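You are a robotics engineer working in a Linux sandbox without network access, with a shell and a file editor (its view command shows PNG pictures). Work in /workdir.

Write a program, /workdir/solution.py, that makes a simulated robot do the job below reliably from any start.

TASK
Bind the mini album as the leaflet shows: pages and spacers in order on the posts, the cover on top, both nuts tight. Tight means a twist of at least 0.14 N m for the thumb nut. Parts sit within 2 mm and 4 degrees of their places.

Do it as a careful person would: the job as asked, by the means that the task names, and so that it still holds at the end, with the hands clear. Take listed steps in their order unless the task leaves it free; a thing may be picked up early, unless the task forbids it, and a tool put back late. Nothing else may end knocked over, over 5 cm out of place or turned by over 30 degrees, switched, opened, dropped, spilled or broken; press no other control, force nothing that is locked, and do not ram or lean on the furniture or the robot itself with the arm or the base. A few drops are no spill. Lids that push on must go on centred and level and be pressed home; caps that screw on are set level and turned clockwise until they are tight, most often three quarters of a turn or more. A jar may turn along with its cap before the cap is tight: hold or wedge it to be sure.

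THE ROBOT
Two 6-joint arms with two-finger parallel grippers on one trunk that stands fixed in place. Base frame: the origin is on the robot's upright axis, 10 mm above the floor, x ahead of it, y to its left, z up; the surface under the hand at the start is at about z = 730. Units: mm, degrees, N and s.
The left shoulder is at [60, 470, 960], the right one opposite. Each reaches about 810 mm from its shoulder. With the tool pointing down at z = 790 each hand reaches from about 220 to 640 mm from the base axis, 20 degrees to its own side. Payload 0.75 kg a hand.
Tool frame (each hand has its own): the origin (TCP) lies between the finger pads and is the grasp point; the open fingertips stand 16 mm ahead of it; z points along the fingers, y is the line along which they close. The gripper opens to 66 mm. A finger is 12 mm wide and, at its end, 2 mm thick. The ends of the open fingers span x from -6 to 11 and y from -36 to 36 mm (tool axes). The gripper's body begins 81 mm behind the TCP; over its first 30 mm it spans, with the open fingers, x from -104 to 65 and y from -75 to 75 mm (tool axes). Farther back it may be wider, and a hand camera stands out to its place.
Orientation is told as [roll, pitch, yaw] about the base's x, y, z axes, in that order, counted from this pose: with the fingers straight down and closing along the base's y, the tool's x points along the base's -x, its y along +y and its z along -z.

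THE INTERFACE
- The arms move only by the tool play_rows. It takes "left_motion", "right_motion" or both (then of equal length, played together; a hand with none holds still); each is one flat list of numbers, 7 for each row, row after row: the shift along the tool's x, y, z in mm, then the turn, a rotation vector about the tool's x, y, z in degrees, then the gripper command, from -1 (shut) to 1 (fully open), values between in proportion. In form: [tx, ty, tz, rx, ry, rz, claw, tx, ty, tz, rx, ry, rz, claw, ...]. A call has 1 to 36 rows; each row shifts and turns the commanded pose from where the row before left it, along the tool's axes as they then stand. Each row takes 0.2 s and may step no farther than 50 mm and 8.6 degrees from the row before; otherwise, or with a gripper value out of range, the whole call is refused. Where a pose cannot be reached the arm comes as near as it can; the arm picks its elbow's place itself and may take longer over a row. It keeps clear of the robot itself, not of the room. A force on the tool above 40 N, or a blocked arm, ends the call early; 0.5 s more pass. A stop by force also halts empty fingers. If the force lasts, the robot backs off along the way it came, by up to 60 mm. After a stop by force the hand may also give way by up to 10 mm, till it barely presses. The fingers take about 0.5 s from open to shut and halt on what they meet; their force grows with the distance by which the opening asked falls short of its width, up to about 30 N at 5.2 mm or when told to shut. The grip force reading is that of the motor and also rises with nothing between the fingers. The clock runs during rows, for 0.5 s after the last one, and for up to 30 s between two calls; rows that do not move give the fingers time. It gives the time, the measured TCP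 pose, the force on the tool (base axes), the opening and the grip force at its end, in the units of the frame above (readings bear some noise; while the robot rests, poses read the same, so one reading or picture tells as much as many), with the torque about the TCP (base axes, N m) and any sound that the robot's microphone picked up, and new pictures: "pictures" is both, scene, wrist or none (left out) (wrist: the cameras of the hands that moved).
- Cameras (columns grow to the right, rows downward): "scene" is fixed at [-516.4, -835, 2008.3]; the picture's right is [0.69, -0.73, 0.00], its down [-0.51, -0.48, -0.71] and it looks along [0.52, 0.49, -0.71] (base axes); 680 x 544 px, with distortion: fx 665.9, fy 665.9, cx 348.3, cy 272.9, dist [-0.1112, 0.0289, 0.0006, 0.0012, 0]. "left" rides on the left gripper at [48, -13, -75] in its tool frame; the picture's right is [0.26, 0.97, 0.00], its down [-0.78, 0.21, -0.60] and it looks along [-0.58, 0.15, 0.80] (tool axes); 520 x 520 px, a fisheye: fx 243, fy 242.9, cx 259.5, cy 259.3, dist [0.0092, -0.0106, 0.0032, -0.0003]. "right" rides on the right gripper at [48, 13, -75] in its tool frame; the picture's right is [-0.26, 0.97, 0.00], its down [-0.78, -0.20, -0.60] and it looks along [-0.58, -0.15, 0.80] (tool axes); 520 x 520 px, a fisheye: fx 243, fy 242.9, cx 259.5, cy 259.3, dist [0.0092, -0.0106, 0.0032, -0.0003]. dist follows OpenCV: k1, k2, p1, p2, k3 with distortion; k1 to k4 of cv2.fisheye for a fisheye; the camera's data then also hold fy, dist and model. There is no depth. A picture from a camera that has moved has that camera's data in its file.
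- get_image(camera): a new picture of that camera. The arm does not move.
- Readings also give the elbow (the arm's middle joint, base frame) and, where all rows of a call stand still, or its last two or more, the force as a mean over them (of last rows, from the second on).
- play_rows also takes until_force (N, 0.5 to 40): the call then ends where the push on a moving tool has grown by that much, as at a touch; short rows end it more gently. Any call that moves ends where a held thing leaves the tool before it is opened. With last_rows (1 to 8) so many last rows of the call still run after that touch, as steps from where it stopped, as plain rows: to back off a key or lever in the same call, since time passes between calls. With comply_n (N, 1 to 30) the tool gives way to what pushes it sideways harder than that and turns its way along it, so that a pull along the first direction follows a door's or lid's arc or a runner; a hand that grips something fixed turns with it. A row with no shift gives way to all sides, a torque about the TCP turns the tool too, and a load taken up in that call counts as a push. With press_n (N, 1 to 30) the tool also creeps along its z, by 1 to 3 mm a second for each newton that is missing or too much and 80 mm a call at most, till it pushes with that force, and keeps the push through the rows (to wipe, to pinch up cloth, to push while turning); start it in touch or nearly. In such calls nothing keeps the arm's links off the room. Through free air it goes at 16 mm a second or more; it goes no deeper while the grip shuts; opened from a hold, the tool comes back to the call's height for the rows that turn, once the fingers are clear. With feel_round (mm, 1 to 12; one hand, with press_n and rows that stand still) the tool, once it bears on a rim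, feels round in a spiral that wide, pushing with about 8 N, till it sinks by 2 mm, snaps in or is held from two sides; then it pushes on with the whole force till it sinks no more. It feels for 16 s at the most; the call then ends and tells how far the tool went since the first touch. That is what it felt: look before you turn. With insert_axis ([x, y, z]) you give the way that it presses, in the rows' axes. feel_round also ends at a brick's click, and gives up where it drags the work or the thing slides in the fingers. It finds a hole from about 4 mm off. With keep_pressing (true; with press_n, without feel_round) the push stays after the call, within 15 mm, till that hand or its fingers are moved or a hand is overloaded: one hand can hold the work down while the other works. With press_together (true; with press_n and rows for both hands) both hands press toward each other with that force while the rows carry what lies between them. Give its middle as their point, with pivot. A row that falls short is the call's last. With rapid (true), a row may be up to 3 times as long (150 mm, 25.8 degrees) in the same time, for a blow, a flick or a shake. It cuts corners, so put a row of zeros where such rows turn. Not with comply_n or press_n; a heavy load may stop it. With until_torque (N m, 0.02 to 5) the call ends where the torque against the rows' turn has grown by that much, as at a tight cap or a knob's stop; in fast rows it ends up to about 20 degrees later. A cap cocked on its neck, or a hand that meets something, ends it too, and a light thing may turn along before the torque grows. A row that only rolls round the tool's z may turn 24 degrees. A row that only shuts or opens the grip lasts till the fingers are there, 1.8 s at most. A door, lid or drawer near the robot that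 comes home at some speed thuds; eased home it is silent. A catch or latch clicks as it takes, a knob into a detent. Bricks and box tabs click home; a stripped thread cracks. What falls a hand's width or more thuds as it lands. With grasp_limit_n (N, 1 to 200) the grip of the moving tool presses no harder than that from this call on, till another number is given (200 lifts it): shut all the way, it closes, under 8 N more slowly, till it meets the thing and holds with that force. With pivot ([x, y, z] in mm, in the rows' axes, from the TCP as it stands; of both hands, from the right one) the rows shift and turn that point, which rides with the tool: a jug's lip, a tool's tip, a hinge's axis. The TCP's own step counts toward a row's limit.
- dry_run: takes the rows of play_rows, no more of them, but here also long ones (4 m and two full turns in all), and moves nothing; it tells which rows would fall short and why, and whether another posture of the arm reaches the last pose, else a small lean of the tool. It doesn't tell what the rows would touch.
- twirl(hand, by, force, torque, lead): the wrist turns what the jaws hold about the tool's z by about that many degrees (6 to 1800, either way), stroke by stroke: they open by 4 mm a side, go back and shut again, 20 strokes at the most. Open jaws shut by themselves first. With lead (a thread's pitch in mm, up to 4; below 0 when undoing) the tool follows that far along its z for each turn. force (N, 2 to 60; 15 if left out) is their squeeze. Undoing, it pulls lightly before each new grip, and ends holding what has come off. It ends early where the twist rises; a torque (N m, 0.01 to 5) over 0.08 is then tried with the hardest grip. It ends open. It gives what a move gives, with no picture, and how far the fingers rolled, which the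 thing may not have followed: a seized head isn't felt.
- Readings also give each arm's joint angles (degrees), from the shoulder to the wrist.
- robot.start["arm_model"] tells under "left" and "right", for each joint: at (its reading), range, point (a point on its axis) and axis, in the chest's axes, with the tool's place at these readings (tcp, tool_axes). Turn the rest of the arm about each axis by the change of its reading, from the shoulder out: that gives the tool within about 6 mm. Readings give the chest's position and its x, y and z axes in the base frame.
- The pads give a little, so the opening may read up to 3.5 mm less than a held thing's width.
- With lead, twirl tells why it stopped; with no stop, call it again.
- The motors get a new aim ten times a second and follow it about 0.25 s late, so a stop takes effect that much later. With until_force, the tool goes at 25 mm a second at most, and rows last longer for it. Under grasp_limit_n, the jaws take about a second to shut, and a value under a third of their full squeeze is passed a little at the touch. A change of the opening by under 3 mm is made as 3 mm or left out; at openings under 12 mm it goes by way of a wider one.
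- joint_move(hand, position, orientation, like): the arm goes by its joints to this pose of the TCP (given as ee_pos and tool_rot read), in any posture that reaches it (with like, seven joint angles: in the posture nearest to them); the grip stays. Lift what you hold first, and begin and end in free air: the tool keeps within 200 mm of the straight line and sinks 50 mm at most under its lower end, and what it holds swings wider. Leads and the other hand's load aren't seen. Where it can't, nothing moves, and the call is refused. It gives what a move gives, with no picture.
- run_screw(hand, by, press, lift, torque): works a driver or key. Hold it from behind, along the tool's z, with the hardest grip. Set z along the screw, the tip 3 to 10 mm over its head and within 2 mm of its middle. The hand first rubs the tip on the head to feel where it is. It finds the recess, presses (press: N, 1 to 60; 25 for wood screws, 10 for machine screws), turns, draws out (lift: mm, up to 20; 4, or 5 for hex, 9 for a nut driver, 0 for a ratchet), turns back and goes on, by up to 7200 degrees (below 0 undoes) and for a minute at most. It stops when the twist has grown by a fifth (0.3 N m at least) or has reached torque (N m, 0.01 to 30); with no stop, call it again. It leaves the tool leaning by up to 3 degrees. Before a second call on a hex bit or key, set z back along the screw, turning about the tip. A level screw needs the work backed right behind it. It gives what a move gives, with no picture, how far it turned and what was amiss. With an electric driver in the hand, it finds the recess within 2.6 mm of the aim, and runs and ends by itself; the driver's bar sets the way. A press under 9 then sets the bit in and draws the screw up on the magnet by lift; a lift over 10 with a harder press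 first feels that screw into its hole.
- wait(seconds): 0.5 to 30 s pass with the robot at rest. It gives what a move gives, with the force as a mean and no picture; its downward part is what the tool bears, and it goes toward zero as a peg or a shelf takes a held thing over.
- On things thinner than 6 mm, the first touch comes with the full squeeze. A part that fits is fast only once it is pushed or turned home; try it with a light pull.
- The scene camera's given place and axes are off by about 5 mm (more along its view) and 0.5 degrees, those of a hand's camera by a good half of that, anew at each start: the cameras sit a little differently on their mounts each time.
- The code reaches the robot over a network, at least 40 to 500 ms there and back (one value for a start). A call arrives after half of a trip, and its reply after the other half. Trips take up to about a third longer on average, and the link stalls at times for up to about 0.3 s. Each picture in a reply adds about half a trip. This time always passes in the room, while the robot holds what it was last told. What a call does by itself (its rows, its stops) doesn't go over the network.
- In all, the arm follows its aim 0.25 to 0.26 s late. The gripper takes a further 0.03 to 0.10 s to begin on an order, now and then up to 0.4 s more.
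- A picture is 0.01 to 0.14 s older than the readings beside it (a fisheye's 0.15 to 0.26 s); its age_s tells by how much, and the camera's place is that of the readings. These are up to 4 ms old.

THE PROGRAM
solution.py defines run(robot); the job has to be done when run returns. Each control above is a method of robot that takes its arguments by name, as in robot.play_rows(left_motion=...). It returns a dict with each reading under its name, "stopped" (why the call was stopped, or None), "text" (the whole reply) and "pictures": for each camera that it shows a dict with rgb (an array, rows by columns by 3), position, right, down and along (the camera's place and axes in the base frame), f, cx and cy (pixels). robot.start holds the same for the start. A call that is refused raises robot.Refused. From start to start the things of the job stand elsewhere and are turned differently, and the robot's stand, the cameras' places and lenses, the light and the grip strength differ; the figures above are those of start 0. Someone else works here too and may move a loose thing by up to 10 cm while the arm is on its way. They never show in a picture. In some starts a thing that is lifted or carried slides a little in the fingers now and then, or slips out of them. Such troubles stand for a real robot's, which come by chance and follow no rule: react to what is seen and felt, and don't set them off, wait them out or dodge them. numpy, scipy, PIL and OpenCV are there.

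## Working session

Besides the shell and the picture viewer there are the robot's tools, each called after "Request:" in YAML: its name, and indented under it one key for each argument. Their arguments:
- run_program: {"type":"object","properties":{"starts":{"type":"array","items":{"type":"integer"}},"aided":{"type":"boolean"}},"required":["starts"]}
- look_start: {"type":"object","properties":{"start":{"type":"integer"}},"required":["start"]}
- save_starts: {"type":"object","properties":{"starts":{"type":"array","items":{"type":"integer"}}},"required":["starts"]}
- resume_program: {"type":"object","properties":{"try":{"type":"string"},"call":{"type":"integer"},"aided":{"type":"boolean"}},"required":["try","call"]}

Start 0 reads:
time: 0.0
left_ee_pos: [283.7, 59.2, 1061.8]
left_tool_rot: [0.8, 0.5, 0.0]
left_ft_force: [-0.3, 1.2, -1.6]
left_ft_torque: [-0.02, -0.05, -0.02]
left_finger_gap: 66.0
left_finger_force: 0.1
left_joint angles: [61.4, 23.7, 0.0, 56.5, 0.1, 100.7, 61.4]
left_elbow: [144.0, 315.9, 1211.0]
right_ee_pos: [417.5, -360.8, 1077.6]
right_tool_rot: [-0.1, 0.6, 0.0]
right_ft_force: [0.4, 0.1, 0.1]
right_ft_torque: [-0.05, 0.02, 0.01]
right_finger_gap: 66.0
right_finger_force: 0.1
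right_joint angles: [16.9, 3.3, 0.0, 82.6, 0.1, 94.7, 16.9]
right_elbow: [133.0, -448.0, 1256.0]
chest position: [0.0, 0.1, 959.8]
chest axes: [[1.0, -0.0002, 0.0], [0.0002, 1.0, 0.0], [0.0, 0.0, 1.0]]
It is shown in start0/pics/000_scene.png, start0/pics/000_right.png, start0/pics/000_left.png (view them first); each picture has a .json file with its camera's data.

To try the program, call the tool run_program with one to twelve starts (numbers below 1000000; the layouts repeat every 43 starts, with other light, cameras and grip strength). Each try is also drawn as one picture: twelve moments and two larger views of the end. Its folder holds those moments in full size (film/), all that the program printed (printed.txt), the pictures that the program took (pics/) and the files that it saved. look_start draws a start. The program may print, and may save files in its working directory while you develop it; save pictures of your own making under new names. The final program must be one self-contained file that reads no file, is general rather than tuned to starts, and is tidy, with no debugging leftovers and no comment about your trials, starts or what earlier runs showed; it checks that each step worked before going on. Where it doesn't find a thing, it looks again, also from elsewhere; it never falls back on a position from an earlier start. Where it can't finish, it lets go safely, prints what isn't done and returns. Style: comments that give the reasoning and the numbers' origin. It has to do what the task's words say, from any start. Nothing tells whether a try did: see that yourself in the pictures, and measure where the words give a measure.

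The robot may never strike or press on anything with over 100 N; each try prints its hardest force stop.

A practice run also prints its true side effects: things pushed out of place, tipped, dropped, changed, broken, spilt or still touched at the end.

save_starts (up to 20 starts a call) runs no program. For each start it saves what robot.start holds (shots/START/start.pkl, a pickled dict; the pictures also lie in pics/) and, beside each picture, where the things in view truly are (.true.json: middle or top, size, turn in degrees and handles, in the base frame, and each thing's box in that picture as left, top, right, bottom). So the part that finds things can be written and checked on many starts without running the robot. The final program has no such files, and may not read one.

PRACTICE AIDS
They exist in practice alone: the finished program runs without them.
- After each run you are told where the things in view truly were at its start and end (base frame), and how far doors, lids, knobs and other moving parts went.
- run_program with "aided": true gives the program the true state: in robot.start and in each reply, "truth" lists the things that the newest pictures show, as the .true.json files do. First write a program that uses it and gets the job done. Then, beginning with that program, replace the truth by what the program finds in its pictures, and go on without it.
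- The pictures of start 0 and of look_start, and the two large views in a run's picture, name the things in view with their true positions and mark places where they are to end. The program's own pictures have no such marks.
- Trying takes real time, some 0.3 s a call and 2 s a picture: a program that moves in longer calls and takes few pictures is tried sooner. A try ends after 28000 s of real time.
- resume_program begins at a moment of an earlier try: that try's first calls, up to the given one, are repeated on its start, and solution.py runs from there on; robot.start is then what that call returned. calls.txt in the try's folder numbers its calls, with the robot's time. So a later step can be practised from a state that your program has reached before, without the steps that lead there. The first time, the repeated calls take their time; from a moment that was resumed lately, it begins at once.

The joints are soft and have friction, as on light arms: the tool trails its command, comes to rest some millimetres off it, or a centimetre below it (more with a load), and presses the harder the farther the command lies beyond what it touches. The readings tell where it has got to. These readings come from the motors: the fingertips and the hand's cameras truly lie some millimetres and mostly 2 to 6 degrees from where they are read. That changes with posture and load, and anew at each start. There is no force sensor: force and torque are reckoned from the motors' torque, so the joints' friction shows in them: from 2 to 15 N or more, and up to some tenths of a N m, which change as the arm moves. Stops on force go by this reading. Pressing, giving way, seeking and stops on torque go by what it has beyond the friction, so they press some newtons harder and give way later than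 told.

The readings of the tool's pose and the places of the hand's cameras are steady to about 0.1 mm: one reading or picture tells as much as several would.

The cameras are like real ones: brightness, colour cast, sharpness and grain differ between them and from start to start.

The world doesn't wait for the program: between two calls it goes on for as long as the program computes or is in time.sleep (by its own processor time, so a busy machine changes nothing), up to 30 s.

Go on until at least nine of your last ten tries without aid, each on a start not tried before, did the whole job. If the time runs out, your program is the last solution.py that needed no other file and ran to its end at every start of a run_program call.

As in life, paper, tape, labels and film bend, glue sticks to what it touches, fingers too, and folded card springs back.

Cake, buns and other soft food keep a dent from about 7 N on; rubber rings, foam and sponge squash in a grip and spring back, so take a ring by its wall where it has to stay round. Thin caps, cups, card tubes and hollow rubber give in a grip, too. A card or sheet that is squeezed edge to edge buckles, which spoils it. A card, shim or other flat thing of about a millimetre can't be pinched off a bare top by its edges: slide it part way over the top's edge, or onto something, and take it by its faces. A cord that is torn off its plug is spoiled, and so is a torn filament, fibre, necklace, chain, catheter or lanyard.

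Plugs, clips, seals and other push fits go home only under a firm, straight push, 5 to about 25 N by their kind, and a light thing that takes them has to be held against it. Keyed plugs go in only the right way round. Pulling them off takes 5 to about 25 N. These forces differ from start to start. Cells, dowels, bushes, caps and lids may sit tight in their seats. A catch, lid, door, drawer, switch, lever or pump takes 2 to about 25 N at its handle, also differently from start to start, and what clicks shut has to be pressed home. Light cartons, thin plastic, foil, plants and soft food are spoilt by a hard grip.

```bash
cd /workdir; ls -laR . | head -50; cat start0/pics/*.json; nproc; free -g; python3 -c "import cv2, scipy, numpy; print(cv2.__version__, scipy.__version__, numpy.__version__)"
```

```text
.:
total 16
drwxr-xr-x  4 agent agent 4096 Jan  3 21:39 .
drwxr-xr-x 22 root  root  4096 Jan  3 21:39 ..
drwxr-xr-x  2 agent agent 4096 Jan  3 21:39 pics
drwxr-xr-x  3 agent agent 4096 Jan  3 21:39 start0

./pics:
total 8
drwxr-xr-x 2 agent agent 4096 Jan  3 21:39 .
drwxr-xr-x 4 agent agent 4096 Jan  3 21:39 ..

./start0:
total 12
drwxr-xr-x 3 agent agent 4096 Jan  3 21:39 .
drwxr-xr-x 4 agent agent 4096 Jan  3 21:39 ..
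drwxr-xr-x 2 agent agent 4096 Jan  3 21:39 pics

./start0/pics:
total 1448
drwxr-xr-x 2 agent agent   4096 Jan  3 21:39 .
drwxr-xr-x 3 agent agent   4096 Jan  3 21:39 ..
-rw-r--r-- 1 agent agent    270 Jan  1  1970 000_left.json
-rw-r--r-- 1 agent agent 427161 Jan  1  1970 000_left.png
-rw-r--r-- 1 agent agent    276 Jan  1  1970 000_right.json
-rw-r--r-- 1 agent agent 421090 Jan  1  1970 000_right.png
-rw-r--r-- 1 agent agent    275 Jan  1  1970 000_scene.json
-rw-r--r-- 1 agent agent 607643 Jan  1  1970 000_scene.png
{"position": [235.7, 45.2, 1136.0], "right": [-0.256, 0.9665, 0.0179], "down": [0.7805, 0.1957, 0.5936], "along": [0.5702, 0.166, -0.8046], "f": 243.0, "cx": 259.5, "cy": 259.3, "fy": 242.9, "dist": [0.0092, -0.0106, 0.0032, -0.0003], "model": "fisheye", "age_s": 0.233}{"position": [371.3, -348.2, 1154.0], "right": [0.2551, 0.9669, -0.0025], "down": [0.7819, -0.2047, 0.5888], "along": [0.5688, -0.1522, -0.8083], "f": 243.0, "cx": 259.5, "cy": 259.3, "fy": 242.9, "dist": [0.0092, -0.0106, 0.0032, -0.0003], "model": "fisheye", "age_s": 0.185}{"position": [-516.4, -835.0, 2008.3], "right": [0.6861, -0.7275, 0.0], "down": [-0.5132, -0.484, -0.7088], "along": [0.5156, 0.4863, -0.7054], "f": 665.9, "cx": 348.3, "cy": 272.9, "fy": 665.9, "dist": [-0.1112, 0.0289, 0.0006, 0.0012, 0], "model": "radial", "age_s": 0.045}2
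               total        used        free      shared  buff/cache   available
Mem:               3           0           3           0           0           3
Swap:              0           0           0
4.12.0 1.16.1 2.3.5
```

View /workdir/start0/pics/000_scene.png

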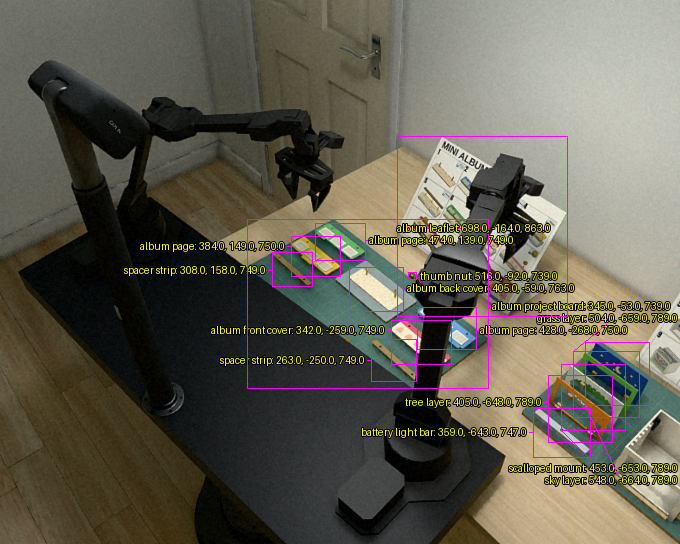

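View /workdir/start0/pics/000_right.png

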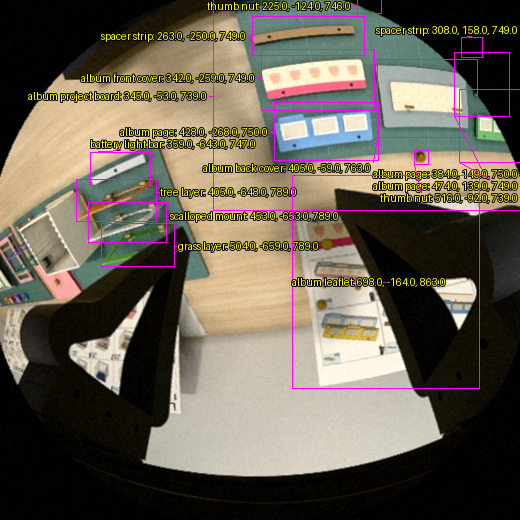

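View /workdir/start0/pics/000_left.png

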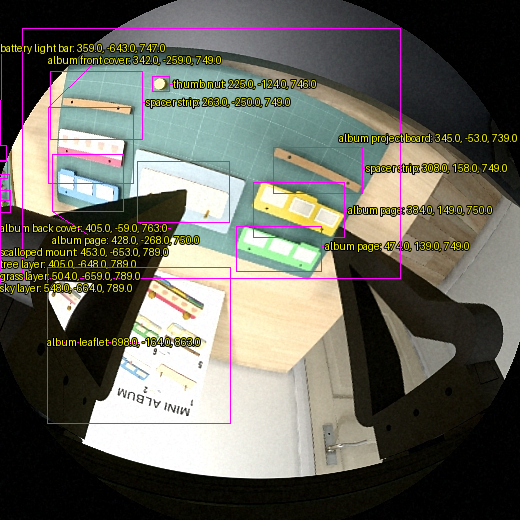

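Request:
save_starts:
  starts: [0,1,2,3,4,5,6,7,8,9,10,11,12,13,14,15,16,17,18,19]

```text
shots/0: start.pkl, pics/000_scene.true.json, pics/000_right.true.json, pics/000_left.true.json
shots/1: start.pkl, pics/000_scene.true.json, pics/000_right.true.json, pics/000_left.true.json
shots/2: start.pkl, pics/000_scene.true.json, pics/000_right.true.json, pics/000_left.true.json
shots/3: start.pkl, pics/000_scene.true.json, pics/000_right.true.json, pics/000_left.true.json
shots/4: start.pkl, pics/000_scene.true.json, pics/000_right.true.json, pics/000_left.true.json
shots/5: start.pkl, pics/000_scene.true.json, pics/000_right.true.json, pics/000_left.true.json
shots/6: start.pkl, pics/000_scene.true.json, pics/000_right.true.json, pics/000_left.true.json
shots/7: start.pkl, pics/000_scene.true.json, pics/000_right.true.json, pics/000_left.true.json
shots/8: start.pkl, pics/000_scene.true.json, pics/000_right.true.json, pics/000_left.true.json
shots/9: start.pkl, pics/000_scene.true.json, pics/000_right.true.json, pics/000_left.true.json
shots/10: start.pkl, pics/000_scene.true.json, pics/000_right.true.json, pics/000_left.true.json
shots/11: start.pkl, pics/000_scene.true.json, pics/000_right.true.json, pics/000_left.true.json
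shots/12: start.pkl, pics/000_scene.true.json, pics/000_right.true.json, pics/000_left.true.json
shots/13: start.pkl, pics/000_scene.true.json, pics/000_right.true.json, pics/000_left.true.json
shots/14: start.pkl, pics/000_scene.true.json, pics/000_right.true.json, pics/000_left.true.json
shots/15: start.pkl, pics/000_scene.true.json, pics/000_right.true.json, pics/000_left.true.json
shots/16: start.pkl, pics/000_scene.true.json, pics/000_right.true.json, pics/000_left.true.json
shots/17: start.pkl, pics/000_scene.true.json, pics/000_right.true.json, pics/000_left.true.json
shots/18: start.pkl, pics/000_scene.true.json, pics/000_right.true.json, pics/000_left.true.json
shots/19: start.pkl, pics/000_scene.true.json, pics/000_right.true.json, pics/000_left.true.json
```

Request:
look_start:
  start: 1

```text
time: 0.0
left_ee_pos: [274.0, 97.7, 1072.4]
left_tool_rot: [0.6, 0.2, 0.1]
left_ft_force: [0.3, -0.4, 0.6]
left_ft_torque: [0.0, 0.01, -0.03]
left_finger_gap: 66.0
left_finger_force: 0.0
left_joint angles: [60.1, 14.7, 0.0, 68.2, 0.0, 97.7, 60.1]
left_elbow: [126.9, 354.2, 1235.1]
right_ee_pos: [323.9, -142.2, 1037.4]
right_tool_rot: [-0.3, 0.5, 0.2]
right_ft_force: [0.1, -0.6, 0.0]
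right_ft_torque: [0.05, -0.01, 0.0]
right_finger_gap: 66.0
right_finger_force: 0.2
right_joint angles: [51.1, 12.4, 0.0, 78.1, 0.2, 90.0, 50.9]
right_elbow: [137.1, -373.9, 1239.9]
chest position: [0.2, -0.1, 960.2]
chest axes: [[1.0, 0.0, 0.0], [0.0, 1.0, 0.0], [0.0, 0.0, 1.0]]
pictures: runs/002_start1/pics/000_scene.png, runs/002_start1/pics/000_right.png, runs/002_start1/pics/000_left.png
```

```bash
cd /workdir; ls shots/0 shots/0/pics; cat shots/0/pics/000_scene.true.json; echo; cat shots/0/pics/000_left.true.json; python3 -c "
import pickle
d=pickle.load(open('shots/0/start.pkl','rb'))
for k,v in d.items():
    if k=='pictures':
        for c,p in v.items(): print(c,{a:(b if a!='rgb' else b.shape) for a,b in p.items()})
    else: print(k,repr(v))
"
```

```text
shots/0:
pics
start.pkl

shots/0/pics:
000_left.json
000_left.png
000_left.true.json
000_right.json
000_right.png
000_right.true.json
000_scene.json
000_scene.png
000_scene.true.json
{"time_s": 0.0, "things": [{"name": "album back cover", "centre": [405.0, -59.0, 763.0], "size": [160.0, 50.0, 31.0], "yaw": -96.0, "tilt": 0, "foot_top_z": [747.0, 778.0], "box": [349, 267, 403, 311]}, {"name": "album page", "centre": [428.0, -268.0, 750.0], "size": [160.0, 57.0, 6.0], "yaw": -96.0, "tilt": 0, "foot_top_z": [747.0, 753.0], "box": [417, 307, 476, 349]}, {"name": "spacer strip", "centre": [308.0, 158.0, 749.0], "size": [160.0, 14.0, 3.0], "yaw": -96.0, "tilt": 0, "foot_top_z": [747.0, 750.0], "box": [272, 252, 312, 286]}, {"name": "album page", "centre": [384.0, 149.0, 750.0], "size": [160.0, 57.0, 6.0], "yaw": -96.0, "tilt": 0, "foot_top_z": [747.0, 753.0], "box": [291, 236, 340, 276]}, {"name": "spacer strip", "centre": [263.0, -250.0, 749.0], "size": [160.0, 14.0, 3.0], "yaw": -96.0, "tilt": 0, "foot_top_z":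 [747.0, 750.0], "box": [371, 339, 416, 381]}, {"name": "album page", "centre": [474.0, 139.0, 749.0], "size": [160.0, 57.0, 3.0], "yaw": -96.0, "tilt": 0, "foot_top_z": [747.0, 750.0], "box": [315, 223, 365, 260]}, {"name": "album front cover", "centre": [342.0, -259.0, 749.0], "size": [160.0, 50.0, 3.0], "yaw": -96.0, "tilt": 0, "foot_top_z": [747.0, 750.0], "box": [391, 320, 451, 364]}, {"name": "thumb nut", "centre": [225.0, -124.0, 746.0], "size": [20.0, 20.0, 14.0], "yaw": 36.0, "tilt": 0, "foot_top_z": [739.0, 753.0]}, {"name": "thumb nut", "centre": [516.0, -92.0, 739.0], "size": [20.0, 20.0, 14.0], "yaw": 86.0, "tilt": 28, "foot_top_z": [727.0, 751.0], "box": [408, 272, 416, 279]}, {"name": "album project board", "centre": [345.0, -53.0, 739.0], "size": [600.0, 330.0, 17.0], "yaw": -96.0, "tilt": 0, "foot_top_z": [730.0, 747.0], "box": [247, 219, 488, 388]}, {"name": "scalloped mount", "centre": [453.0, -653.0, 789.0], "size": [140.0, 2.0, 100.0], "yaw": -96.0, "tilt": 2, "foot_top_z": [739.0, 839.0], "box": [561, 364, 625, 430]}, {"name": "tree layer", "centre": [405.0, -648.0, 789.0], "size": [140.0, 2.0, 100.0], "yaw": -96.0, "tilt": 2, "foot_top_z": [739.0, 839.0], "box": [548, 375, 612, 442]}, {"name": "grass layer", "centre": [504.0, -659.0, 789.0], "size": [140.0, 2.0, 100.0], "yaw": -96.0, "tilt": 2, "foot_top_z": [739.0, 839.0], "box": [573, 351, 639, 417]}, {"name": "album leaflet", "centre": [698.0, -164.0, 863.0], "size": [420.0, 193.0, 265.0], "yaw": -97.0, "tilt": 0, "foot_top_z": [730.0, 996.0], "box": [397, 136, 567, 316]}, {"name": "sky layer", "centre": [548.0, -664.0, 789.0], "size": [140.0, 2.0, 100.0], "yaw": -96.0, "tilt": 2, "foot_top_z": [739.0, 839.0], "box": [585, 342, 649, 405]}, {"name": "battery light bar", "centre": [359.0, -643.0,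 747.0], "size": [139.0, 16.0, 16.0], "yaw": -96.0, "tilt": 0, "foot_top_z": [739.0, 755.0], "box": [533, 408, 590, 457]}]}
{"time_s": 0.0, "things": [{"name": "album back cover", "centre": [405.0, -59.0, 763.0], "size": [160.0, 50.0, 31.0], "yaw": -96.0, "tilt": 0, "foot_top_z": [747.0, 778.0], "box": [137, 161, 229, 222]}, {"name": "album page", "centre": [428.0, -268.0, 750.0], "size": [160.0, 57.0, 6.0], "yaw": -96.0, "tilt": 0, "foot_top_z": [747.0, 753.0], "box": [52, 154, 123, 211]}, {"name": "spacer strip", "centre": [308.0, 158.0, 749.0], "size": [160.0, 14.0, 3.0], "yaw": -96.0, "tilt": 0, "foot_top_z": [747.0, 750.0], "box": [273, 147, 362, 193]}, {"name": "album page", "centre": [384.0, 149.0, 750.0], "size": [160.0, 57.0, 6.0], "yaw": -96.0, "tilt": 0, "foot_top_z": [747.0, 753.0], "box": [253, 182, 344, 237]}, {"name": "spacer strip", "centre": [263.0, -250.0, 749.0], "size": [160.0, 14.0, 3.0], "yaw": -96.0, "tilt": 0, "foot_top_z": [747.0, 750.0], "box": [50, 71, 142, 139]}, {"name": "album page", "centre": [474.0, 139.0, 749.0], "size": [160.0, 57.0, 3.0], "yaw": -96.0, "tilt": 0, "foot_top_z": [747.0, 750.0], "box": [236, 226, 321, 271]}, {"name": "album front cover", "centre": [342.0, -259.0, 749.0], "size": [160.0, 50.0, 3.0], "yaw": -96.0, "tilt": 0, "foot_top_z": [747.0, 750.0], "box": [48, 107, 133, 183]}, {"name": "thumb nut", "centre": [225.0, -124.0, 746.0], "size": [20.0, 20.0, 14.0], "yaw": 36.0, "tilt": 0, "foot_top_z": [739.0, 753.0], "box": [152, 76, 169, 91]}, {"name": "thumb nut", "centre": [516.0, -92.0, 739.0], "size": [20.0, 20.0, 14.0], "yaw": 86.0, "tilt": 28, "foot_top_z": [727.0, 751.0]}, {"name": "album project board", "centre": [345.0, -53.0, 739.0], "size": [600.0, 330.0, 17.0], "yaw": -96.0, "tilt": 0, "foot_top_z": [730.0, 747.0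], "box": [22, 28, 400, 278]}, {"name": "scalloped mount", "centre": [453.0, -653.0, 789.0], "size": [140.0, 2.0, 100.0], "yaw": -96.0, "tilt": 2, "foot_top_z": [739.0, 839.0], "box": [-12, 174, 9, 200]}, {"name": "tree layer", "centre": [405.0, -648.0, 789.0], "size": [140.0, 2.0, 100.0], "yaw": -96.0, "tilt": 2, "foot_top_z": [739.0, 839.0], "box": [-8, 161, 7, 178]}, {"name": "grass layer", "centre": [504.0, -659.0, 789.0], "size": [140.0, 2.0, 100.0], "yaw": -96.0, "tilt": 2, "foot_top_z": [739.0, 839.0], "box": [-14, 190, 10, 212]}, {"name": "album leaflet", "centre": [698.0, -164.0, 863.0], "size": [420.0, 193.0, 265.0], "yaw": -97.0, "tilt": 0, "foot_top_z": [730.0, 996.0], "box": [47, 267, 230, 423]}, {"name": "sky layer", "centre": [548.0, -664.0, 789.0], "size": [140.0, 2.0, 100.0], "yaw": -96.0, "tilt": 2, "foot_top_z": [739.0, 839.0], "box": [-14, 206, -6, 218]}, {"name": "battery light bar", "centre": [359.0, -643.0, 747.0], "size": [139.0, 16.0, 16.0], "yaw": -96.0, "tilt": 0, "foot_top_z": [739.0, 755.0], "box": [-4, 145, 6, 160]}]}stopped None
text 'time: 0.0\nleft_ee_pos: [283.7, 59.2, 1061.8]\nleft_tool_rot: [0.8, 0.5, 0.0]\nleft_ft_force: [-0.3, 1.2, -1.6]\nleft_ft_torque: [-0.02, -0.05, -0.02]\nleft_finger_gap: 66.0\nleft_finger_force: 0.1\nleft_joint angles: [61.4, 23.7, 0.0, 56.5, 0.1, 100.7, 61.4]\nleft_elbow: [144.0, 315.9, 1211.0]\nright_ee_pos: [417.5, -360.8, 1077.6]\nright_tool_rot: [-0.1, 0.6, 0.0]\nright_ft_force: [0.4, 0.1, 0.1]\nright_ft_torque: [-0.05, 0.02, 0.01]\nright_finger_gap: 66.0\nright_finger_force: 0.1\nright_joint angles: [16.9, 3.3, 0.0, 82.6, 0.1, 94.7, 16.9]\nright_elbow: [133.0, -448.0, 1256.0]\nchest position: [0.0, 0.1, 959.8]\nchest axes: [[1.0, -0.0002, 0.0], [0.0002, 1.0, 0.0], [0.0, 0.0, 1.0]]'
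time 0.0
left_ee_pos [283.7, 59.2, 1061.8]
left_tool_rot [0.8, 0.5, 0.0]
left_ft_force [-0.3, 1.2, -1.6]
left_ft_torque [-0.02, -0.05, -0.02]
left_finger_gap 66.0
left_finger_force 0.1
left_joint angles [61.4, 23.7, 0.0, 56.5, 0.1, 100.7, 61.4]
left_elbow [144.0, 315.9, 1211.0]
right_ee_pos [417.5, -360.8, 1077.6]
right_tool_rot [-0.1, 0.6, 0.0]
right_ft_force [0.4, 0.1, 0.1]
right_ft_torque [-0.05, 0.02, 0.01]
right_finger_gap 66.0
right_finger_force 0.1
right_joint angles [16.9, 3.3, 0.0, 82.6, 0.1, 94.7, 16.9]
right_elbow [133.0, -448.0, 1256.0]
chest position [0.0, 0.1, 959.8]
chest axes [[1.0, -0.0002, 0.0], [0.0002, 1.0, 0.0], [0.0, 0.0, 1.0]]
scene {'position': array([-516.4, -835. , 2008.3]), 'right': array([ 0.6861, -0.7275,  0.    ]), 'down': array([-0.5132, -0.484 , -0.7088]), 'along': array([ 0.5156,  0.4863, -0.7054]), 'f': 665.9, 'cx': 348.3, 'cy': 272.9, 'fy': 665.9, 'dist': array([-0.1112,  0.0289,  0.0006,  0.0012,  0.    ]), 'model': 'radial', 'age_s': 0.045, 'rgb': (544, 680, 3)}
right {'position': array([ 371.3, -348.2, 1154. ]), 'right': array([ 0.2551,  0.9669, -0.0025]), 'down': array([ 0.7819, -0.2047,  0.5888]), 'along': array([ 0.5688, -0.1522, -0.8083]), 'f': 243.0, 'cx': 259.5, 'cy': 259.3, 'fy': 242.9, 'dist': array([ 0.0092, -0.0106,  0.0032, -0.0003]), 'model': 'fisheye', 'age_s': 0.185, 'rgb': (520, 520, 3)}
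left {'position': array([ 235.7,   45.2, 1136. ]), 'right': array([-0.256 ,  0.9665,  0.0179]), 'down': array([0.7805, 0.1957, 0.5936]), 'along': array([ 0.5702,  0.166 , -0.8046]), 'f': 243.0, 'cx': 259.5, 'cy': 259.3, 'fy': 242.9, 'dist': array([ 0.0092, -0.0106,  0.0032, -0.0003]), 'model': 'fisheye', 'age_s': 0.233, 'rgb': (520, 520, 3)}
arm_model {'left': {'at': [61.38, 23.73, 0.01, 56.5, 0.07, 100.72, 61.36], 'range': [[-175.0, 175.0], [-104.0, 70.0], [0.0, 0.0], [2.0, 178.0], [-175.0, 175.0], [-105.0, 126.0], [-175.0, 175.0]], 'point': [[60.0, 470.0, -48.0], [60.0, 470.0, 0.0], [60.0, 470.0, 0.0], [143.9, 316.2, 250.7], [238.3, 143.2, 284.6], [285.5, 56.6, 301.6], [284.6, 58.1, 196.9]], 'axis': [[0.0, 0.0, -1.0], [0.8778, 0.479, 0.0], [0.0, 0.0, 0.0], [0.8778, 0.479, 0.0], [-0.472, 0.8651, -0.1697], [0.8779, 0.4788, -0.0012], [0.009, -0.014, 0.9999]], 'slides': [False, False, False, False, False, False, False], 'tcp': [283.8, 59.4, 101.9], 'tool_axes': [[-1.0, -0.0003, 0.0082], [-0.0002, 0.9999, 0.014], [-0.0082, 0.014, -0.9999]]}, 'right': {'at': [16.94, 3.32, 0.0, 82.63, 0.07, 94.7, 16.86], 'range': [[-175.0, 175.0], [-104.0, 70.0], [0.0, 0.0], [2.0, 178.0], [-175.0, 175.0], [-105.0, 126.0], [-175.0, 175.0]], 'point': [[60.0, -470.0, -48.1], [60.0, -470.0, 0.0], [60.0, -470.0, 0.0], [133.5, -447.6, 296.1], [324.3, -389.5, 310.2], [419.7, -360.4, 317.3], [418.6, -360.6, 212.5]], 'axis': [[0.0, 0.0, 1.0], [-0.2914, 0.9566, 0.0], [0.0, 0.0, 0.0], [-0.2914, 0.9566, 0.0], [0.9542, 0.2907, 0.0708], [-0.2915, 0.9566, 0.0013], [-0.0111, -0.0021, -0.9999]], 'slides': [False, False, False, False, False, False, False], 'tcp': [417.6, -360.8, 117.5], 'tool_axes': [[-0.9999, -0.0007, 0.0103], [-0.0008, 1.0, -0.0021], [-0.0103, -0.0021, -0.9999]]}}
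```

View /workdir/runs/002_start1/pics/000_scene.png

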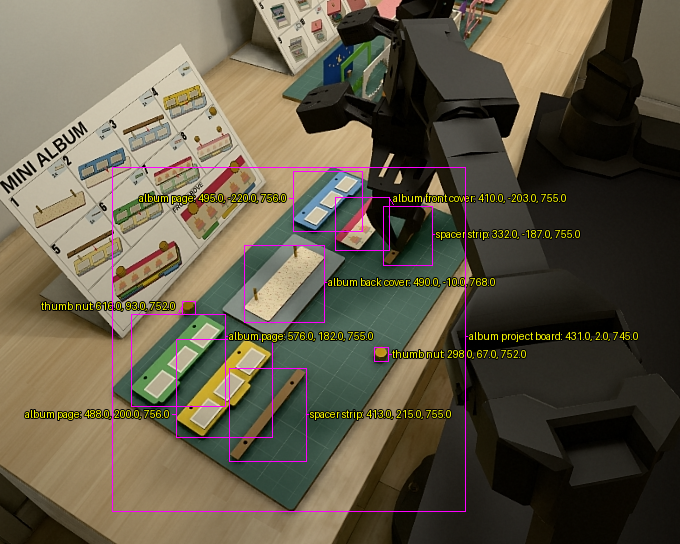

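Request:
save_starts:
  starts: [20,21,22,23,24,25,26,27,28,29]

```text
shots/20: start.pkl, pics/000_scene.true.json, pics/000_right.true.json, pics/000_left.true.json
shots/21: start.pkl, pics/000_scene.true.json, pics/000_right.true.json, pics/000_left.true.json
shots/22: start.pkl, pics/000_scene.true.json, pics/000_right.true.json, pics/000_left.true.json
shots/23: start.pkl, pics/000_scene.true.json, pics/000_right.true.json, pics/000_left.true.json
shots/24: start.pkl, pics/000_scene.true.json, pics/000_right.true.json, pics/000_left.true.json
shots/25: start.pkl, pics/000_scene.true.json, pics/000_right.true.json, pics/000_left.true.json
shots/26: start.pkl, pics/000_scene.true.json, pics/000_right.true.json, pics/000_left.true.json
shots/27: start.pkl, pics/000_scene.true.json, pics/000_right.true.json, pics/000_left.true.json
shots/28: start.pkl, pics/000_scene.true.json, pics/000_right.true.json, pics/000_left.true.json
shots/29: start.pkl, pics/000_scene.true.json, pics/000_right.true.json, pics/000_left.true.json
```

```bash
cd /workdir; mkdir -p dev; cat > dev/tab.py <<'E'
import json,pickle,numpy as np
for s in range(30):
    T={}
    for c in ['scene','left','right']:
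        for t in json.load(open(f'shots/{s}/pics/000_{c}.true.json'))['things']:
            T[(t['name'],tuple(t['centre']))]=t
    d=pickle.load(open(f'shots/{s}/start.pkl','rb'))
    b=[t for t in T.values() if t['name']=='album project board'][0]
    print('== start',s,'board',b['centre'],b['size'],b['yaw'],b['foot_top_z'],'L',d['left_ee_pos'],'R',d['right_ee_pos'],'cam',d['pictures']['scene']['position'],d['pictures']['scene']['f'])
    a=np.radians(b['yaw']+90);R=np.array([[np.cos(a),-np.sin(a)],[np.sin(a),np.cos(a)]])
    if s<8:
      for t in T.values():
        p=R.T@(np.array(t['centre'][:2])-b['centre'][:2])
        print('   ',t['name'],t['centre'],p.round(),t['size'],t['yaw']-b['yaw'],t['tilt'],np.array(t['foot_top_z'])-b['foot_top_z'][0], {k:v for k,v in t.items() if k not in('name','centre','size','yaw','tilt','foot_top_z','box')})
E
python3 dev/tab.py
```

```text
== start 0 board [345.0, -53.0, 739.0] [600.0, 330.0, 17.0] -96.0 [730.0, 747.0] L [283.7, 59.2, 1061.8] R [417.5, -360.8, 1077.6] cam [-516.4 -835.  2008.3] 665.9
    album back cover [405.0, -59.0, 763.0] [60.  0.] [160.0, 50.0, 31.0] 0.0 0 [17. 48.] {}
    album page [428.0, -268.0, 750.0] [ 105. -205.] [160.0, 57.0, 6.0] 0.0 0 [17. 23.] {}
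    spacer strip [308.0, 158.0, 749.0] [-59. 206.] [160.0, 14.0, 3.0] 0.0 0 [17. 20.] {}
    album page [384.0, 149.0, 750.0] [ 18. 205.] [160.0, 57.0, 6.0] 0.0 0 [17. 23.] {}
    spacer strip [263.0, -250.0, 749.0] [ -61. -204.] [160.0, 14.0, 3.0] 0.0 0 [17. 20.] {}
    album page [474.0, 139.0, 749.0] [108. 204.] [160.0, 57.0, 3.0] 0.0 0 [17. 20.] {}
    album front cover [342.0, -259.0, 749.0] [  19. -205.] [160.0, 50.0, 3.0] 0.0 0 [17. 20.] {}
    thumb nut [225.0, -124.0, 746.0] [-112.  -83.] [20.0, 20.0, 14.0] 132.0 0 [ 9. 23.] {}
    thumb nut [516.0, -92.0, 739.0] [174. -21.] [20.0, 20.0, 14.0] 182.0 28 [-3. 21.] {}
    album project board [345.0, -53.0, 739.0] [0. 0.] [600.0, 330.0, 17.0] 0.0 0 [ 0. 17.] {}
    scalloped mount [453.0, -653.0, 789.0] [ 170. -585.] [140.0, 2.0, 100.0] 0.0 2 [  9. 109.] {}
    tree layer [405.0, -648.0, 789.0] [ 122. -585.] [140.0, 2.0, 100.0] 0.0 2 [  9. 109.] {}
    grass layer [504.0, -659.0, 789.0] [ 221. -586.] [140.0, 2.0, 100.0] 0.0 2 [  9. 109.] {}
    album leaflet [698.0, -164.0, 863.0] [363. -73.] [420.0, 193.0, 265.0] -1.0 0 [  0. 266.] {}
    sky layer [548.0, -664.0, 789.0] [ 266. -586.] [140.0, 2.0, 100.0] 0.0 2 [  9. 109.] {}
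    battery light bar [359.0, -643.0, 747.0] [  76. -585.] [139.0, 16.0, 16.0] 0.0 0 [ 9. 25.] {}
== start 1 board [431.0, 2.0, 745.0] [600.0, 330.0, 17.0] -101.0 [736.0, 753.0] L [274.0, 97.7, 1072.4] R [323.9, -142.2, 1037.4] cam [ 169.4  546.4 1514.2] 604.0
    album back cover [490.0, -10.0, 768.0] [60. -1.] [160.0, 50.0, 31.0] 0.0 0 [17. 48.] {}
    album page [495.0, -220.0, 756.0] [ 105. -206.] [160.0, 57.0, 6.0] 0.0 0 [17. 23.] {}
    spacer strip [413.0, 215.0, 755.0] [-58. 206.] [160.0, 14.0, 3.0] 0.0 0 [17. 20.] {}
    album page [488.0, 200.0, 756.0] [ 18. 205.] [160.0, 57.0, 6.0] 0.0 0 [17. 23.] {}
    spacer strip [332.0, -187.0, 755.0] [ -61. -204.] [160.0, 14.0, 3.0] 0.0 0 [17. 20.] {}
    album page [576.0, 182.0, 755.0] [108. 204.] [160.0, 57.0, 3.0] 0.0 0 [17. 20.] {}
    album front cover [410.0, -203.0, 755.0] [  19. -205.] [160.0, 50.0, 3.0] 0.0 0 [17. 20.] {}
    thumb nut [298.0, 67.0, 752.0] [-143.   38.] [20.0, 20.0, 14.0] 143.0 0 [ 9. 23.] {}
    thumb nut [616.0, 93.0, 752.0] [164. 125.] [20.0, 20.0, 14.0] 20.0 0 [ 9. 23.] {}
    album project board [431.0, 2.0, 745.0] [0. 0.] [600.0, 330.0, 17.0] 0.0 0 [ 0. 17.] {}
== start 2 board [424.0, -9.0, 747.0] [600.0, 330.0, 17.0] -93.0 [739.0, 756.0] L [325.8, 140.1, 1063.2] R [263.4, -121.5, 1077.9] cam [ 306.8  633.9 1432.3] 583.5
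    album back cover [484.0, -11.0, 771.0] [60.  1.] [160.0, 50.0, 31.0] 0.0 0 [17. 48.] {}
    album page [521.0, -218.0, 759.0] [ 108. -204.] [160.0, 57.0, 6.0] 0.0 0 [17. 23.] {}
    spacer strip [373.0, 199.0, 757.0] [-62. 205.] [160.0, 14.0, 3.0] 0.0 0 [17. 20.] {}
    album page [450.0, 195.0, 759.0] [ 15. 205.] [160.0, 57.0, 6.0] 0.0 0 [17. 23.] {}
    spacer strip [354.0, -211.0, 757.0] [ -59. -205.] [160.0, 14.0, 3.0] 0.0 0 [17. 20.] {}
    album page [540.0, 191.0, 757.0] [105. 206.] [160.0, 57.0, 3.0] 0.0 0 [17. 20.] {}
    album front cover [434.0, -214.0, 757.0] [  21. -204.] [160.0, 50.0, 3.0] 0.0 0 [17. 20.] {}
    thumb nut [273.0, -202.0, 755.0] [-141. -201.] [20.0, 20.0, 14.0] 265.0 0 [ 9. 22.] {}
    thumb nut [323.0, 217.0, 755.0] [-113.  220.] [20.0, 20.0, 14.0] 66.0 0 [ 9. 22.] {}
    album project board [424.0, -9.0, 747.0] [0. 0.] [600.0, 330.0, 17.0] 0.0 0 [ 0. 17.] {}
== start 3 board [394.0, 25.0, 749.0] [600.0, 330.0, 17.0] -98.0 [740.0, 757.0] L [335.0, 113.9, 1011.2] R [347.2, -233.5, 1024.7] cam [-394.2  838.2 2049.2] 665.9
    album back cover [454.0, 17.0, 773.0] [61.  0.] [160.0, 50.0, 31.0] 0.0 0 [17. 48.] {}
    album page [471.0, -193.0, 761.0] [ 107. -205.] [160.0, 57.0, 6.0] 0.0 0 [17. 24.] {}
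    spacer strip [363.0, 236.0, 759.0] [-60. 205.] [160.0, 14.0, 3.0] 0.0 0 [17. 20.] {}
    album page [439.0, 226.0, 761.0] [ 17. 205.] [160.0, 57.0, 6.0] 0.0 0 [17. 24.] {}
    spacer strip [306.0, -170.0, 759.0] [ -60. -205.] [160.0, 14.0, 3.0] 0.0 0 [17. 20.] {}
    album page [528.0, 213.0, 759.0] [107. 205.] [160.0, 57.0, 3.0] 0.0 0 [17. 20.] {}
    album front cover [386.0, -181.0, 759.0] [  21. -205.] [160.0, 50.0, 3.0] 0.0 0 [17. 20.] {}
    thumb nut [261.0, -69.0, 756.0] [-119. -112.] [20.0, 20.0, 14.0] -36.0 0 [ 9. 23.] {}
    thumb nut [527.0, -195.0, 756.0] [ 162. -199.] [20.0, 20.0, 14.0] 76.0 0 [ 9. 23.] {}
    album project board [394.0, 25.0, 749.0] [0. 0.] [600.0, 330.0, 17.0] 0.0 0 [ 0. 17.] {}
    tree layer [456.0, -579.0, 799.0] [ 145. -589.] [140.0, 2.0, 100.0] 0.0 2 [  9. 110.] {}
    battery light bar [410.0, -573.0, 757.0] [  99. -590.] [139.0, 16.0, 16.0] 0.0 0 [ 9. 25.] {}
== start 4 board [430.0, 5.0, 740.0] [600.0, 330.0, 17.0] -76.0 [732.0, 749.0] L [347.9, 67.0, 1023.1] R [351.8, -226.1, 1030.9] cam [ 247.1 -891.  1658.1] 665.9
    album back cover [488.0, 20.0, 764.0] [60.  1.] [160.0, 50.0, 31.0] 0.0 0 [17. 47.] {}
    album page [585.0, -167.0, 752.0] [ 109. -204.] [160.0, 57.0, 6.0] 0.0 0 [17. 23.] {}
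    spacer strip [321.0, 188.0, 750.0] [-61. 204.] [160.0, 14.0, 3.0] 0.0 0 [17. 20.] {}
    album page [395.0, 207.0, 752.0] [ 15. 204.] [160.0, 57.0, 6.0] 0.0 0 [17. 23.] {}
    spacer strip [423.0, -209.0, 750.0] [ -59. -206.] [160.0, 14.0, 3.0] 0.0 0 [17. 20.] {}
    album page [482.0, 230.0, 750.0] [105. 206.] [160.0, 57.0, 3.0] 0.0 0 [17. 20.] {}
    album front cover [501.0, -189.0, 750.0] [  22. -205.] [160.0, 50.0, 3.0] 0.0 0 [17. 20.] {}
    thumb nut [316.0, -126.0, 747.0] [-142. -100.] [20.0, 20.0, 14.0] -88.0 0 [ 9. 22.] {}
    thumb nut [339.0, -160.0, 747.0] [-128. -138.] [20.0, 20.0, 14.0] 96.0 0 [ 9. 22.] {}
    album project board [430.0, 5.0, 740.0] [0. 0.] [600.0, 330.0, 17.0] 0.0 0 [ 0. 17.] {}
== start 5 board [405.0, -75.0, 749.0] [600.0, 330.0, 17.0] -93.0 [740.0, 757.0] L [279.3, 78.2, 1078.0] R [305.8, -179.7, 1080.2] cam [ 386.2  602.7 1392.3] 563.4
    album back cover [465.0, -78.0, 772.0] [60.  0.] [160.0, 50.0, 31.0] 0.0 0 [17. 48.] {}
    album page [502.0, -285.0, 760.0] [ 108. -205.] [160.0, 57.0, 6.0] 0.0 0 [17. 23.] {}
    spacer strip [354.0, 132.0, 759.0] [-62. 204.] [160.0, 14.0, 3.0] 0.0 0 [17. 20.] {}
    album page [430.0, 129.0, 760.0] [ 14. 205.] [160.0, 57.0, 6.0] 0.0 0 [17. 23.] {}
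    spacer strip [336.0, -277.0, 759.0] [ -58. -205.] [160.0, 14.0, 3.0] 0.0 0 [17. 20.] {}
    album page [520.0, 125.0, 759.0] [104. 206.] [160.0, 57.0, 3.0] 0.0 0 [17. 20.] {}
    album front cover [416.0, -281.0, 759.0] [  22. -205.] [160.0, 50.0, 3.0] 0.0 0 [17. 20.] {}
    thumb nut [325.0, -49.0, 756.0] [-81.  22.] [20.0, 20.0, 14.0] 29.0 0 [ 9. 23.] {}
    thumb nut [606.0, 89.0, 747.0] [192. 174.] [20.0, 20.0, 14.0] 271.0 180 [ 0. 14.] {}
    album project board [405.0, -75.0, 749.0] [0. 0.] [600.0, 330.0, 17.0] 0.0 0 [ 0. 17.] {}
== start 6 board [382.0, 98.0, 742.0] [600.0, 330.0, 17.0] -98.0 [734.0, 751.0] L [336.8, 248.5, 1078.9] R [346.8, -68.6, 981.9] cam [-183.4 -323.4 1364.6] 576.6
    album back cover [442.0, 90.0, 766.0] [61.  0.] [160.0, 50.0, 31.0] 0.0 0 [17. 47.] {}
    album page [458.0, -120.0, 754.0] [ 106. -205.] [160.0, 57.0, 6.0] 0.0 0 [17. 23.] {}
    spacer strip [353.0, 310.0, 752.0] [-58. 206.] [160.0, 14.0, 3.0] 0.0 0 [17. 20.] {}
    album page [428.0, 299.0, 754.0] [ 18. 205.] [160.0, 57.0, 6.0] 0.0 0 [17. 23.] {}
    spacer strip [293.0, -96.0, 752.0] [ -61. -204.] [160.0, 14.0, 3.0] 0.0 0 [17. 20.] {}
    album page [517.0, 286.0, 752.0] [108. 205.] [160.0, 57.0, 3.0] 0.0 0 [17. 20.] {}
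    album front cover [372.0, -107.0, 752.0] [  19. -204.] [160.0, 50.0, 3.0] 0.0 0 [17. 20.] {}
    thumb nut [525.0, -58.0, 750.0] [ 163. -135.] [20.0, 20.0, 14.0] 196.0 0 [ 9. 22.] {}
    thumb nut [588.0, 277.0, 743.0] [179. 206.] [20.0, 20.0, 14.0] 19.0 85 [-4. 23.] {}
    album project board [382.0, 98.0, 742.0] [0. 0.] [600.0, 330.0, 17.0] 0.0 0 [ 0. 17.] {}
    album leaflet [727.0, 5.0, 867.0] [355. -44.] [420.0, 193.0, 265.0] -6.0 0 [  0. 265.] {}
== start 7 board [374.0, -63.0, 749.0] [600.0, 330.0, 17.0] -97.0 [741.0, 758.0] L [348.3, 61.4, 964.2] R [441.3, -387.1, 1011.9] cam [ -76.7 -498.8 1533.7] 626.6
    album back cover [434.0, -70.0, 773.0] [60.  0.] [160.0, 50.0, 31.0] 0.0 0 [17. 47.] {}
    album page [455.0, -279.0, 761.0] [ 107. -205.] [160.0, 57.0, 6.0] 0.0 0 [17. 23.] {}
    spacer strip [339.0, 148.0, 759.0] [-60. 205.] [160.0, 14.0, 3.0] 0.0 0 [17. 20.] {}
    album page [415.0, 138.0, 761.0] [ 16. 204.] [160.0, 57.0, 6.0] 0.0 0 [17. 23.] {}
    spacer strip [290.0, -259.0, 759.0] [ -59. -205.] [160.0, 14.0, 3.0] 0.0 0 [17. 20.] {}
    album page [504.0, 128.0, 759.0] [106. 205.] [160.0, 57.0, 3.0] 0.0 0 [17. 20.] {}
    album front cover [369.0, -269.0, 759.0] [  20. -205.] [160.0, 50.0, 3.0] 0.0 0 [17. 20.] {}
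    thumb nut [299.0, 17.0, 756.0] [-84.  70.] [20.0, 20.0, 14.0] 11.0 0 [ 9. 22.] {}
    thumb nut [316.0, -152.0, 756.0] [-47. -95.] [20.0, 20.0, 14.0] 255.0 0 [ 9. 22.] {}
    album project board [374.0, -63.0, 749.0] [0. 0.] [600.0, 330.0, 17.0] 0.0 0 [ 0. 17.] {}
    tree layer [451.0, -649.0, 800.0] [ 148. -572.] [140.0, 2.0, 100.0] 1.0 2 [  9. 109.] {}
    scalloped mount [498.0, -653.0, 800.0] [ 195. -570.] [140.0, 2.0, 100.0] 1.0 2 [  9. 109.] {}
    grass layer [549.0, -658.0, 800.0] [ 246. -569.] [140.0, 2.0, 100.0] 1.0 2 [  9. 109.] {}
    battery light bar [404.0, -644.0, 758.0] [ 101. -573.] [139.0, 16.0, 16.0] 1.0 0 [ 9. 25.] {}
    sky layer [594.0, -663.0, 800.0] [ 291. -569.] [140.0, 2.0, 100.0] 1.0 2 [  9. 109.] {}
    album leaflet [711.0, -6.0, 873.0] [328.  98.] [420.0, 193.0, 265.0] 3.0 0 [  0. 265.] {}
== start 8 board [390.0, 38.0, 747.0] [600.0, 330.0, 17.0] -98.0 [739.0, 756.0] L [324.8, 141.1, 1004.2] R [325.1, -140.6, 1057.5] cam [ 286.9 -649.5 1414.5] 637.6
== start 9 board [396.0, 7.0, 752.0] [600.0, 330.0, 17.0] -103.0 [744.0, 761.0] L [347.5, 66.3, 966.7] R [365.9, -203.1, 1038.6] cam [ 193.7  605.  1471.4] 589.6
== start 10 board [343.0, 77.0, 739.0] [600.0, 330.0, 17.0] -76.0 [731.0, 748.0] L [297.6, 192.0, 1085.3] R [343.8, -85.3, 1018.5] cam [ 175.5  741.3 1450.1] 634.9
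== start 11 board [406.0, 171.0, 749.0] [600.0, 330.0, 17.0] -76.0 [740.0, 757.0] L [373.8, 357.0, 992.1] R [351.7, -36.9, 964.8] cam [ -46.1  790.  1391. ] 665.9
== start 12 board [382.0, 93.0, 749.0] [600.0, 330.0, 17.0] -77.0 [741.0, 758.0] L [360.2, 212.3, 1056.3] R [335.6, -113.0, 997.2] cam [ 350.1 -572.  1423.3] 600.5
== start 13 board [454.0, -58.0, 747.0] [600.0, 330.0, 17.0] -82.0 [739.0, 756.0] L [349.5, 55.3, 961.8] R [346.5, -234.8, 1050.8] cam [ 147.7  333.8 1603.5] 576.2
== start 14 board [449.0, 53.0, 755.0] [600.0, 330.0, 17.0] -93.0 [747.0, 764.0] L [300.8, 187.1, 1081.9] R [280.5, -76.0, 1059.1] cam [ 270.   729.  1377.8] 599.5
== start 15 board [455.0, 82.0, 744.0] [600.0, 330.0, 17.0] -77.0 [735.0, 752.0] L [363.5, 207.4, 1024.1] R [339.6, -99.6, 982.5] cam [ 521.2 -628.5 1348. ] 559.2
== start 16 board [425.0, 47.0, 748.0] [600.0, 330.0, 17.0] -76.0 [740.0, 757.0] L [344.3, 238.4, 1051.8] R [332.3, -120.0, 996.4] cam [ 244.  -274.  1715.9] 562.0
== start 17 board [481.0, -122.0, 756.0] [600.0, 330.0, 17.0] -101.0 [747.0, 764.0] L [285.2, 54.7, 1065.5] R [350.6, -228.2, 1064.5] cam [ 331.6  487.4 1538.6] 570.0
== start 18 board [460.0, -125.0, 739.0] [600.0, 330.0, 17.0] -101.0 [731.0, 748.0] L [287.8, 38.7, 1054.5] R [358.0, -305.7, 1020.6] cam [ 457.9  419.4 1533.1] 571.2
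== start 19 board [454.0, 154.0, 758.0] [600.0, 330.0, 17.0] -92.0 [749.0, 766.0] L [306.5, 179.0, 1083.1] R [340.8, -95.1, 974.4] cam [ 223.8  741.2 1536.8] 627.3
== start 20 board [458.0, 8.0, 742.0] [600.0, 330.0, 17.0] -99.0 [734.0, 751.0] L [265.0, 119.2, 1077.5] R [279.3, -77.9, 1041.7] cam [ 313.4  734.  1349.8] 564.8
== start 21 board [446.0, -34.0, 755.0] [600.0, 330.0, 17.0] -89.0 [747.0, 764.0] L [349.8, 50.7, 969.8] R [357.7, -216.7, 997.6] cam [ 182.1  638.4 1410. ] 573.0
== start 22 board [476.0, -25.0, 744.0] [600.0, 330.0, 17.0] -60.0 [735.0, 752.0] L [280.9, 72.5, 1047.9] R [434.3, -299.5, 1009.4] cam [ 693.8 -732.5 1404.7] 554.7
== start 23 board [364.0, -130.0, 745.0] [600.0, 330.0, 17.0] -99.0 [736.0, 753.0] L [287.1, -38.3, 958.9] R [324.1, -397.5, 1076.4] cam [-430.3  825.7 1937.3] 665.9
== start 24 board [447.0, -36.0, 749.0] [600.0, 330.0, 17.0] -90.0 [741.0, 758.0] L [348.1, 65.7, 1014.8] R [336.6, -248.3, 1060.5] cam [ 395.6  680.4 1384. ] 530.4
== start 25 board [419.0, 146.0, 757.0] [600.0, 330.0, 17.0] -81.0 [748.0, 765.0] L [324.5, 264.2, 1093.4] R [344.1, -83.7, 1018.1] cam [ 249.4 -879.8 1526.7] 665.9
== start 26 board [420.0, -71.0, 740.0] [600.0, 330.0, 17.0] -101.0 [732.0, 749.0] L [342.7, 89.3, 988.1] R [362.4, -267.9, 990.1] cam [  48.8 -408.3 1591.4] 576.3
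== start 27 board [460.0, -25.0, 754.0] [600.0, 330.0, 17.0] -95.0 [746.0, 763.0] L [330.9, 125.7, 993.8] R [271.9, -100.9, 1084.7] cam [ 159.3  678.6 1888.3] 665.9
== start 28 board [447.0, 36.0, 751.0] [600.0, 330.0, 17.0] -100.0 [743.0, 760.0] L [306.0, 179.5, 1077.6] R [334.5, -115.8, 1052.8] cam [ 186.2  628.3 1467.5] 614.0
== start 29 board [415.0, 13.0, 747.0] [600.0, 330.0, 17.0] -104.0 [738.0, 755.0] L [337.9, 106.9, 1033.7] R [325.4, -138.8, 1004.4] cam [ 126.8  670.3 1398.9] 665.9
```

```bash
cd /workdir; python3 -c "
from PIL import Image
for k in range(2):
    M=Image.new('RGB',(680*3,544*3))
    for i in range(9):
        M.paste(Image.open(f'shots/{i+9*k+2}/pics/000_scene.png'),(680*(i%3),544*(i//3)))
    M.save(f'dev/m{k}.png')
"
```

```text
(no output)
```

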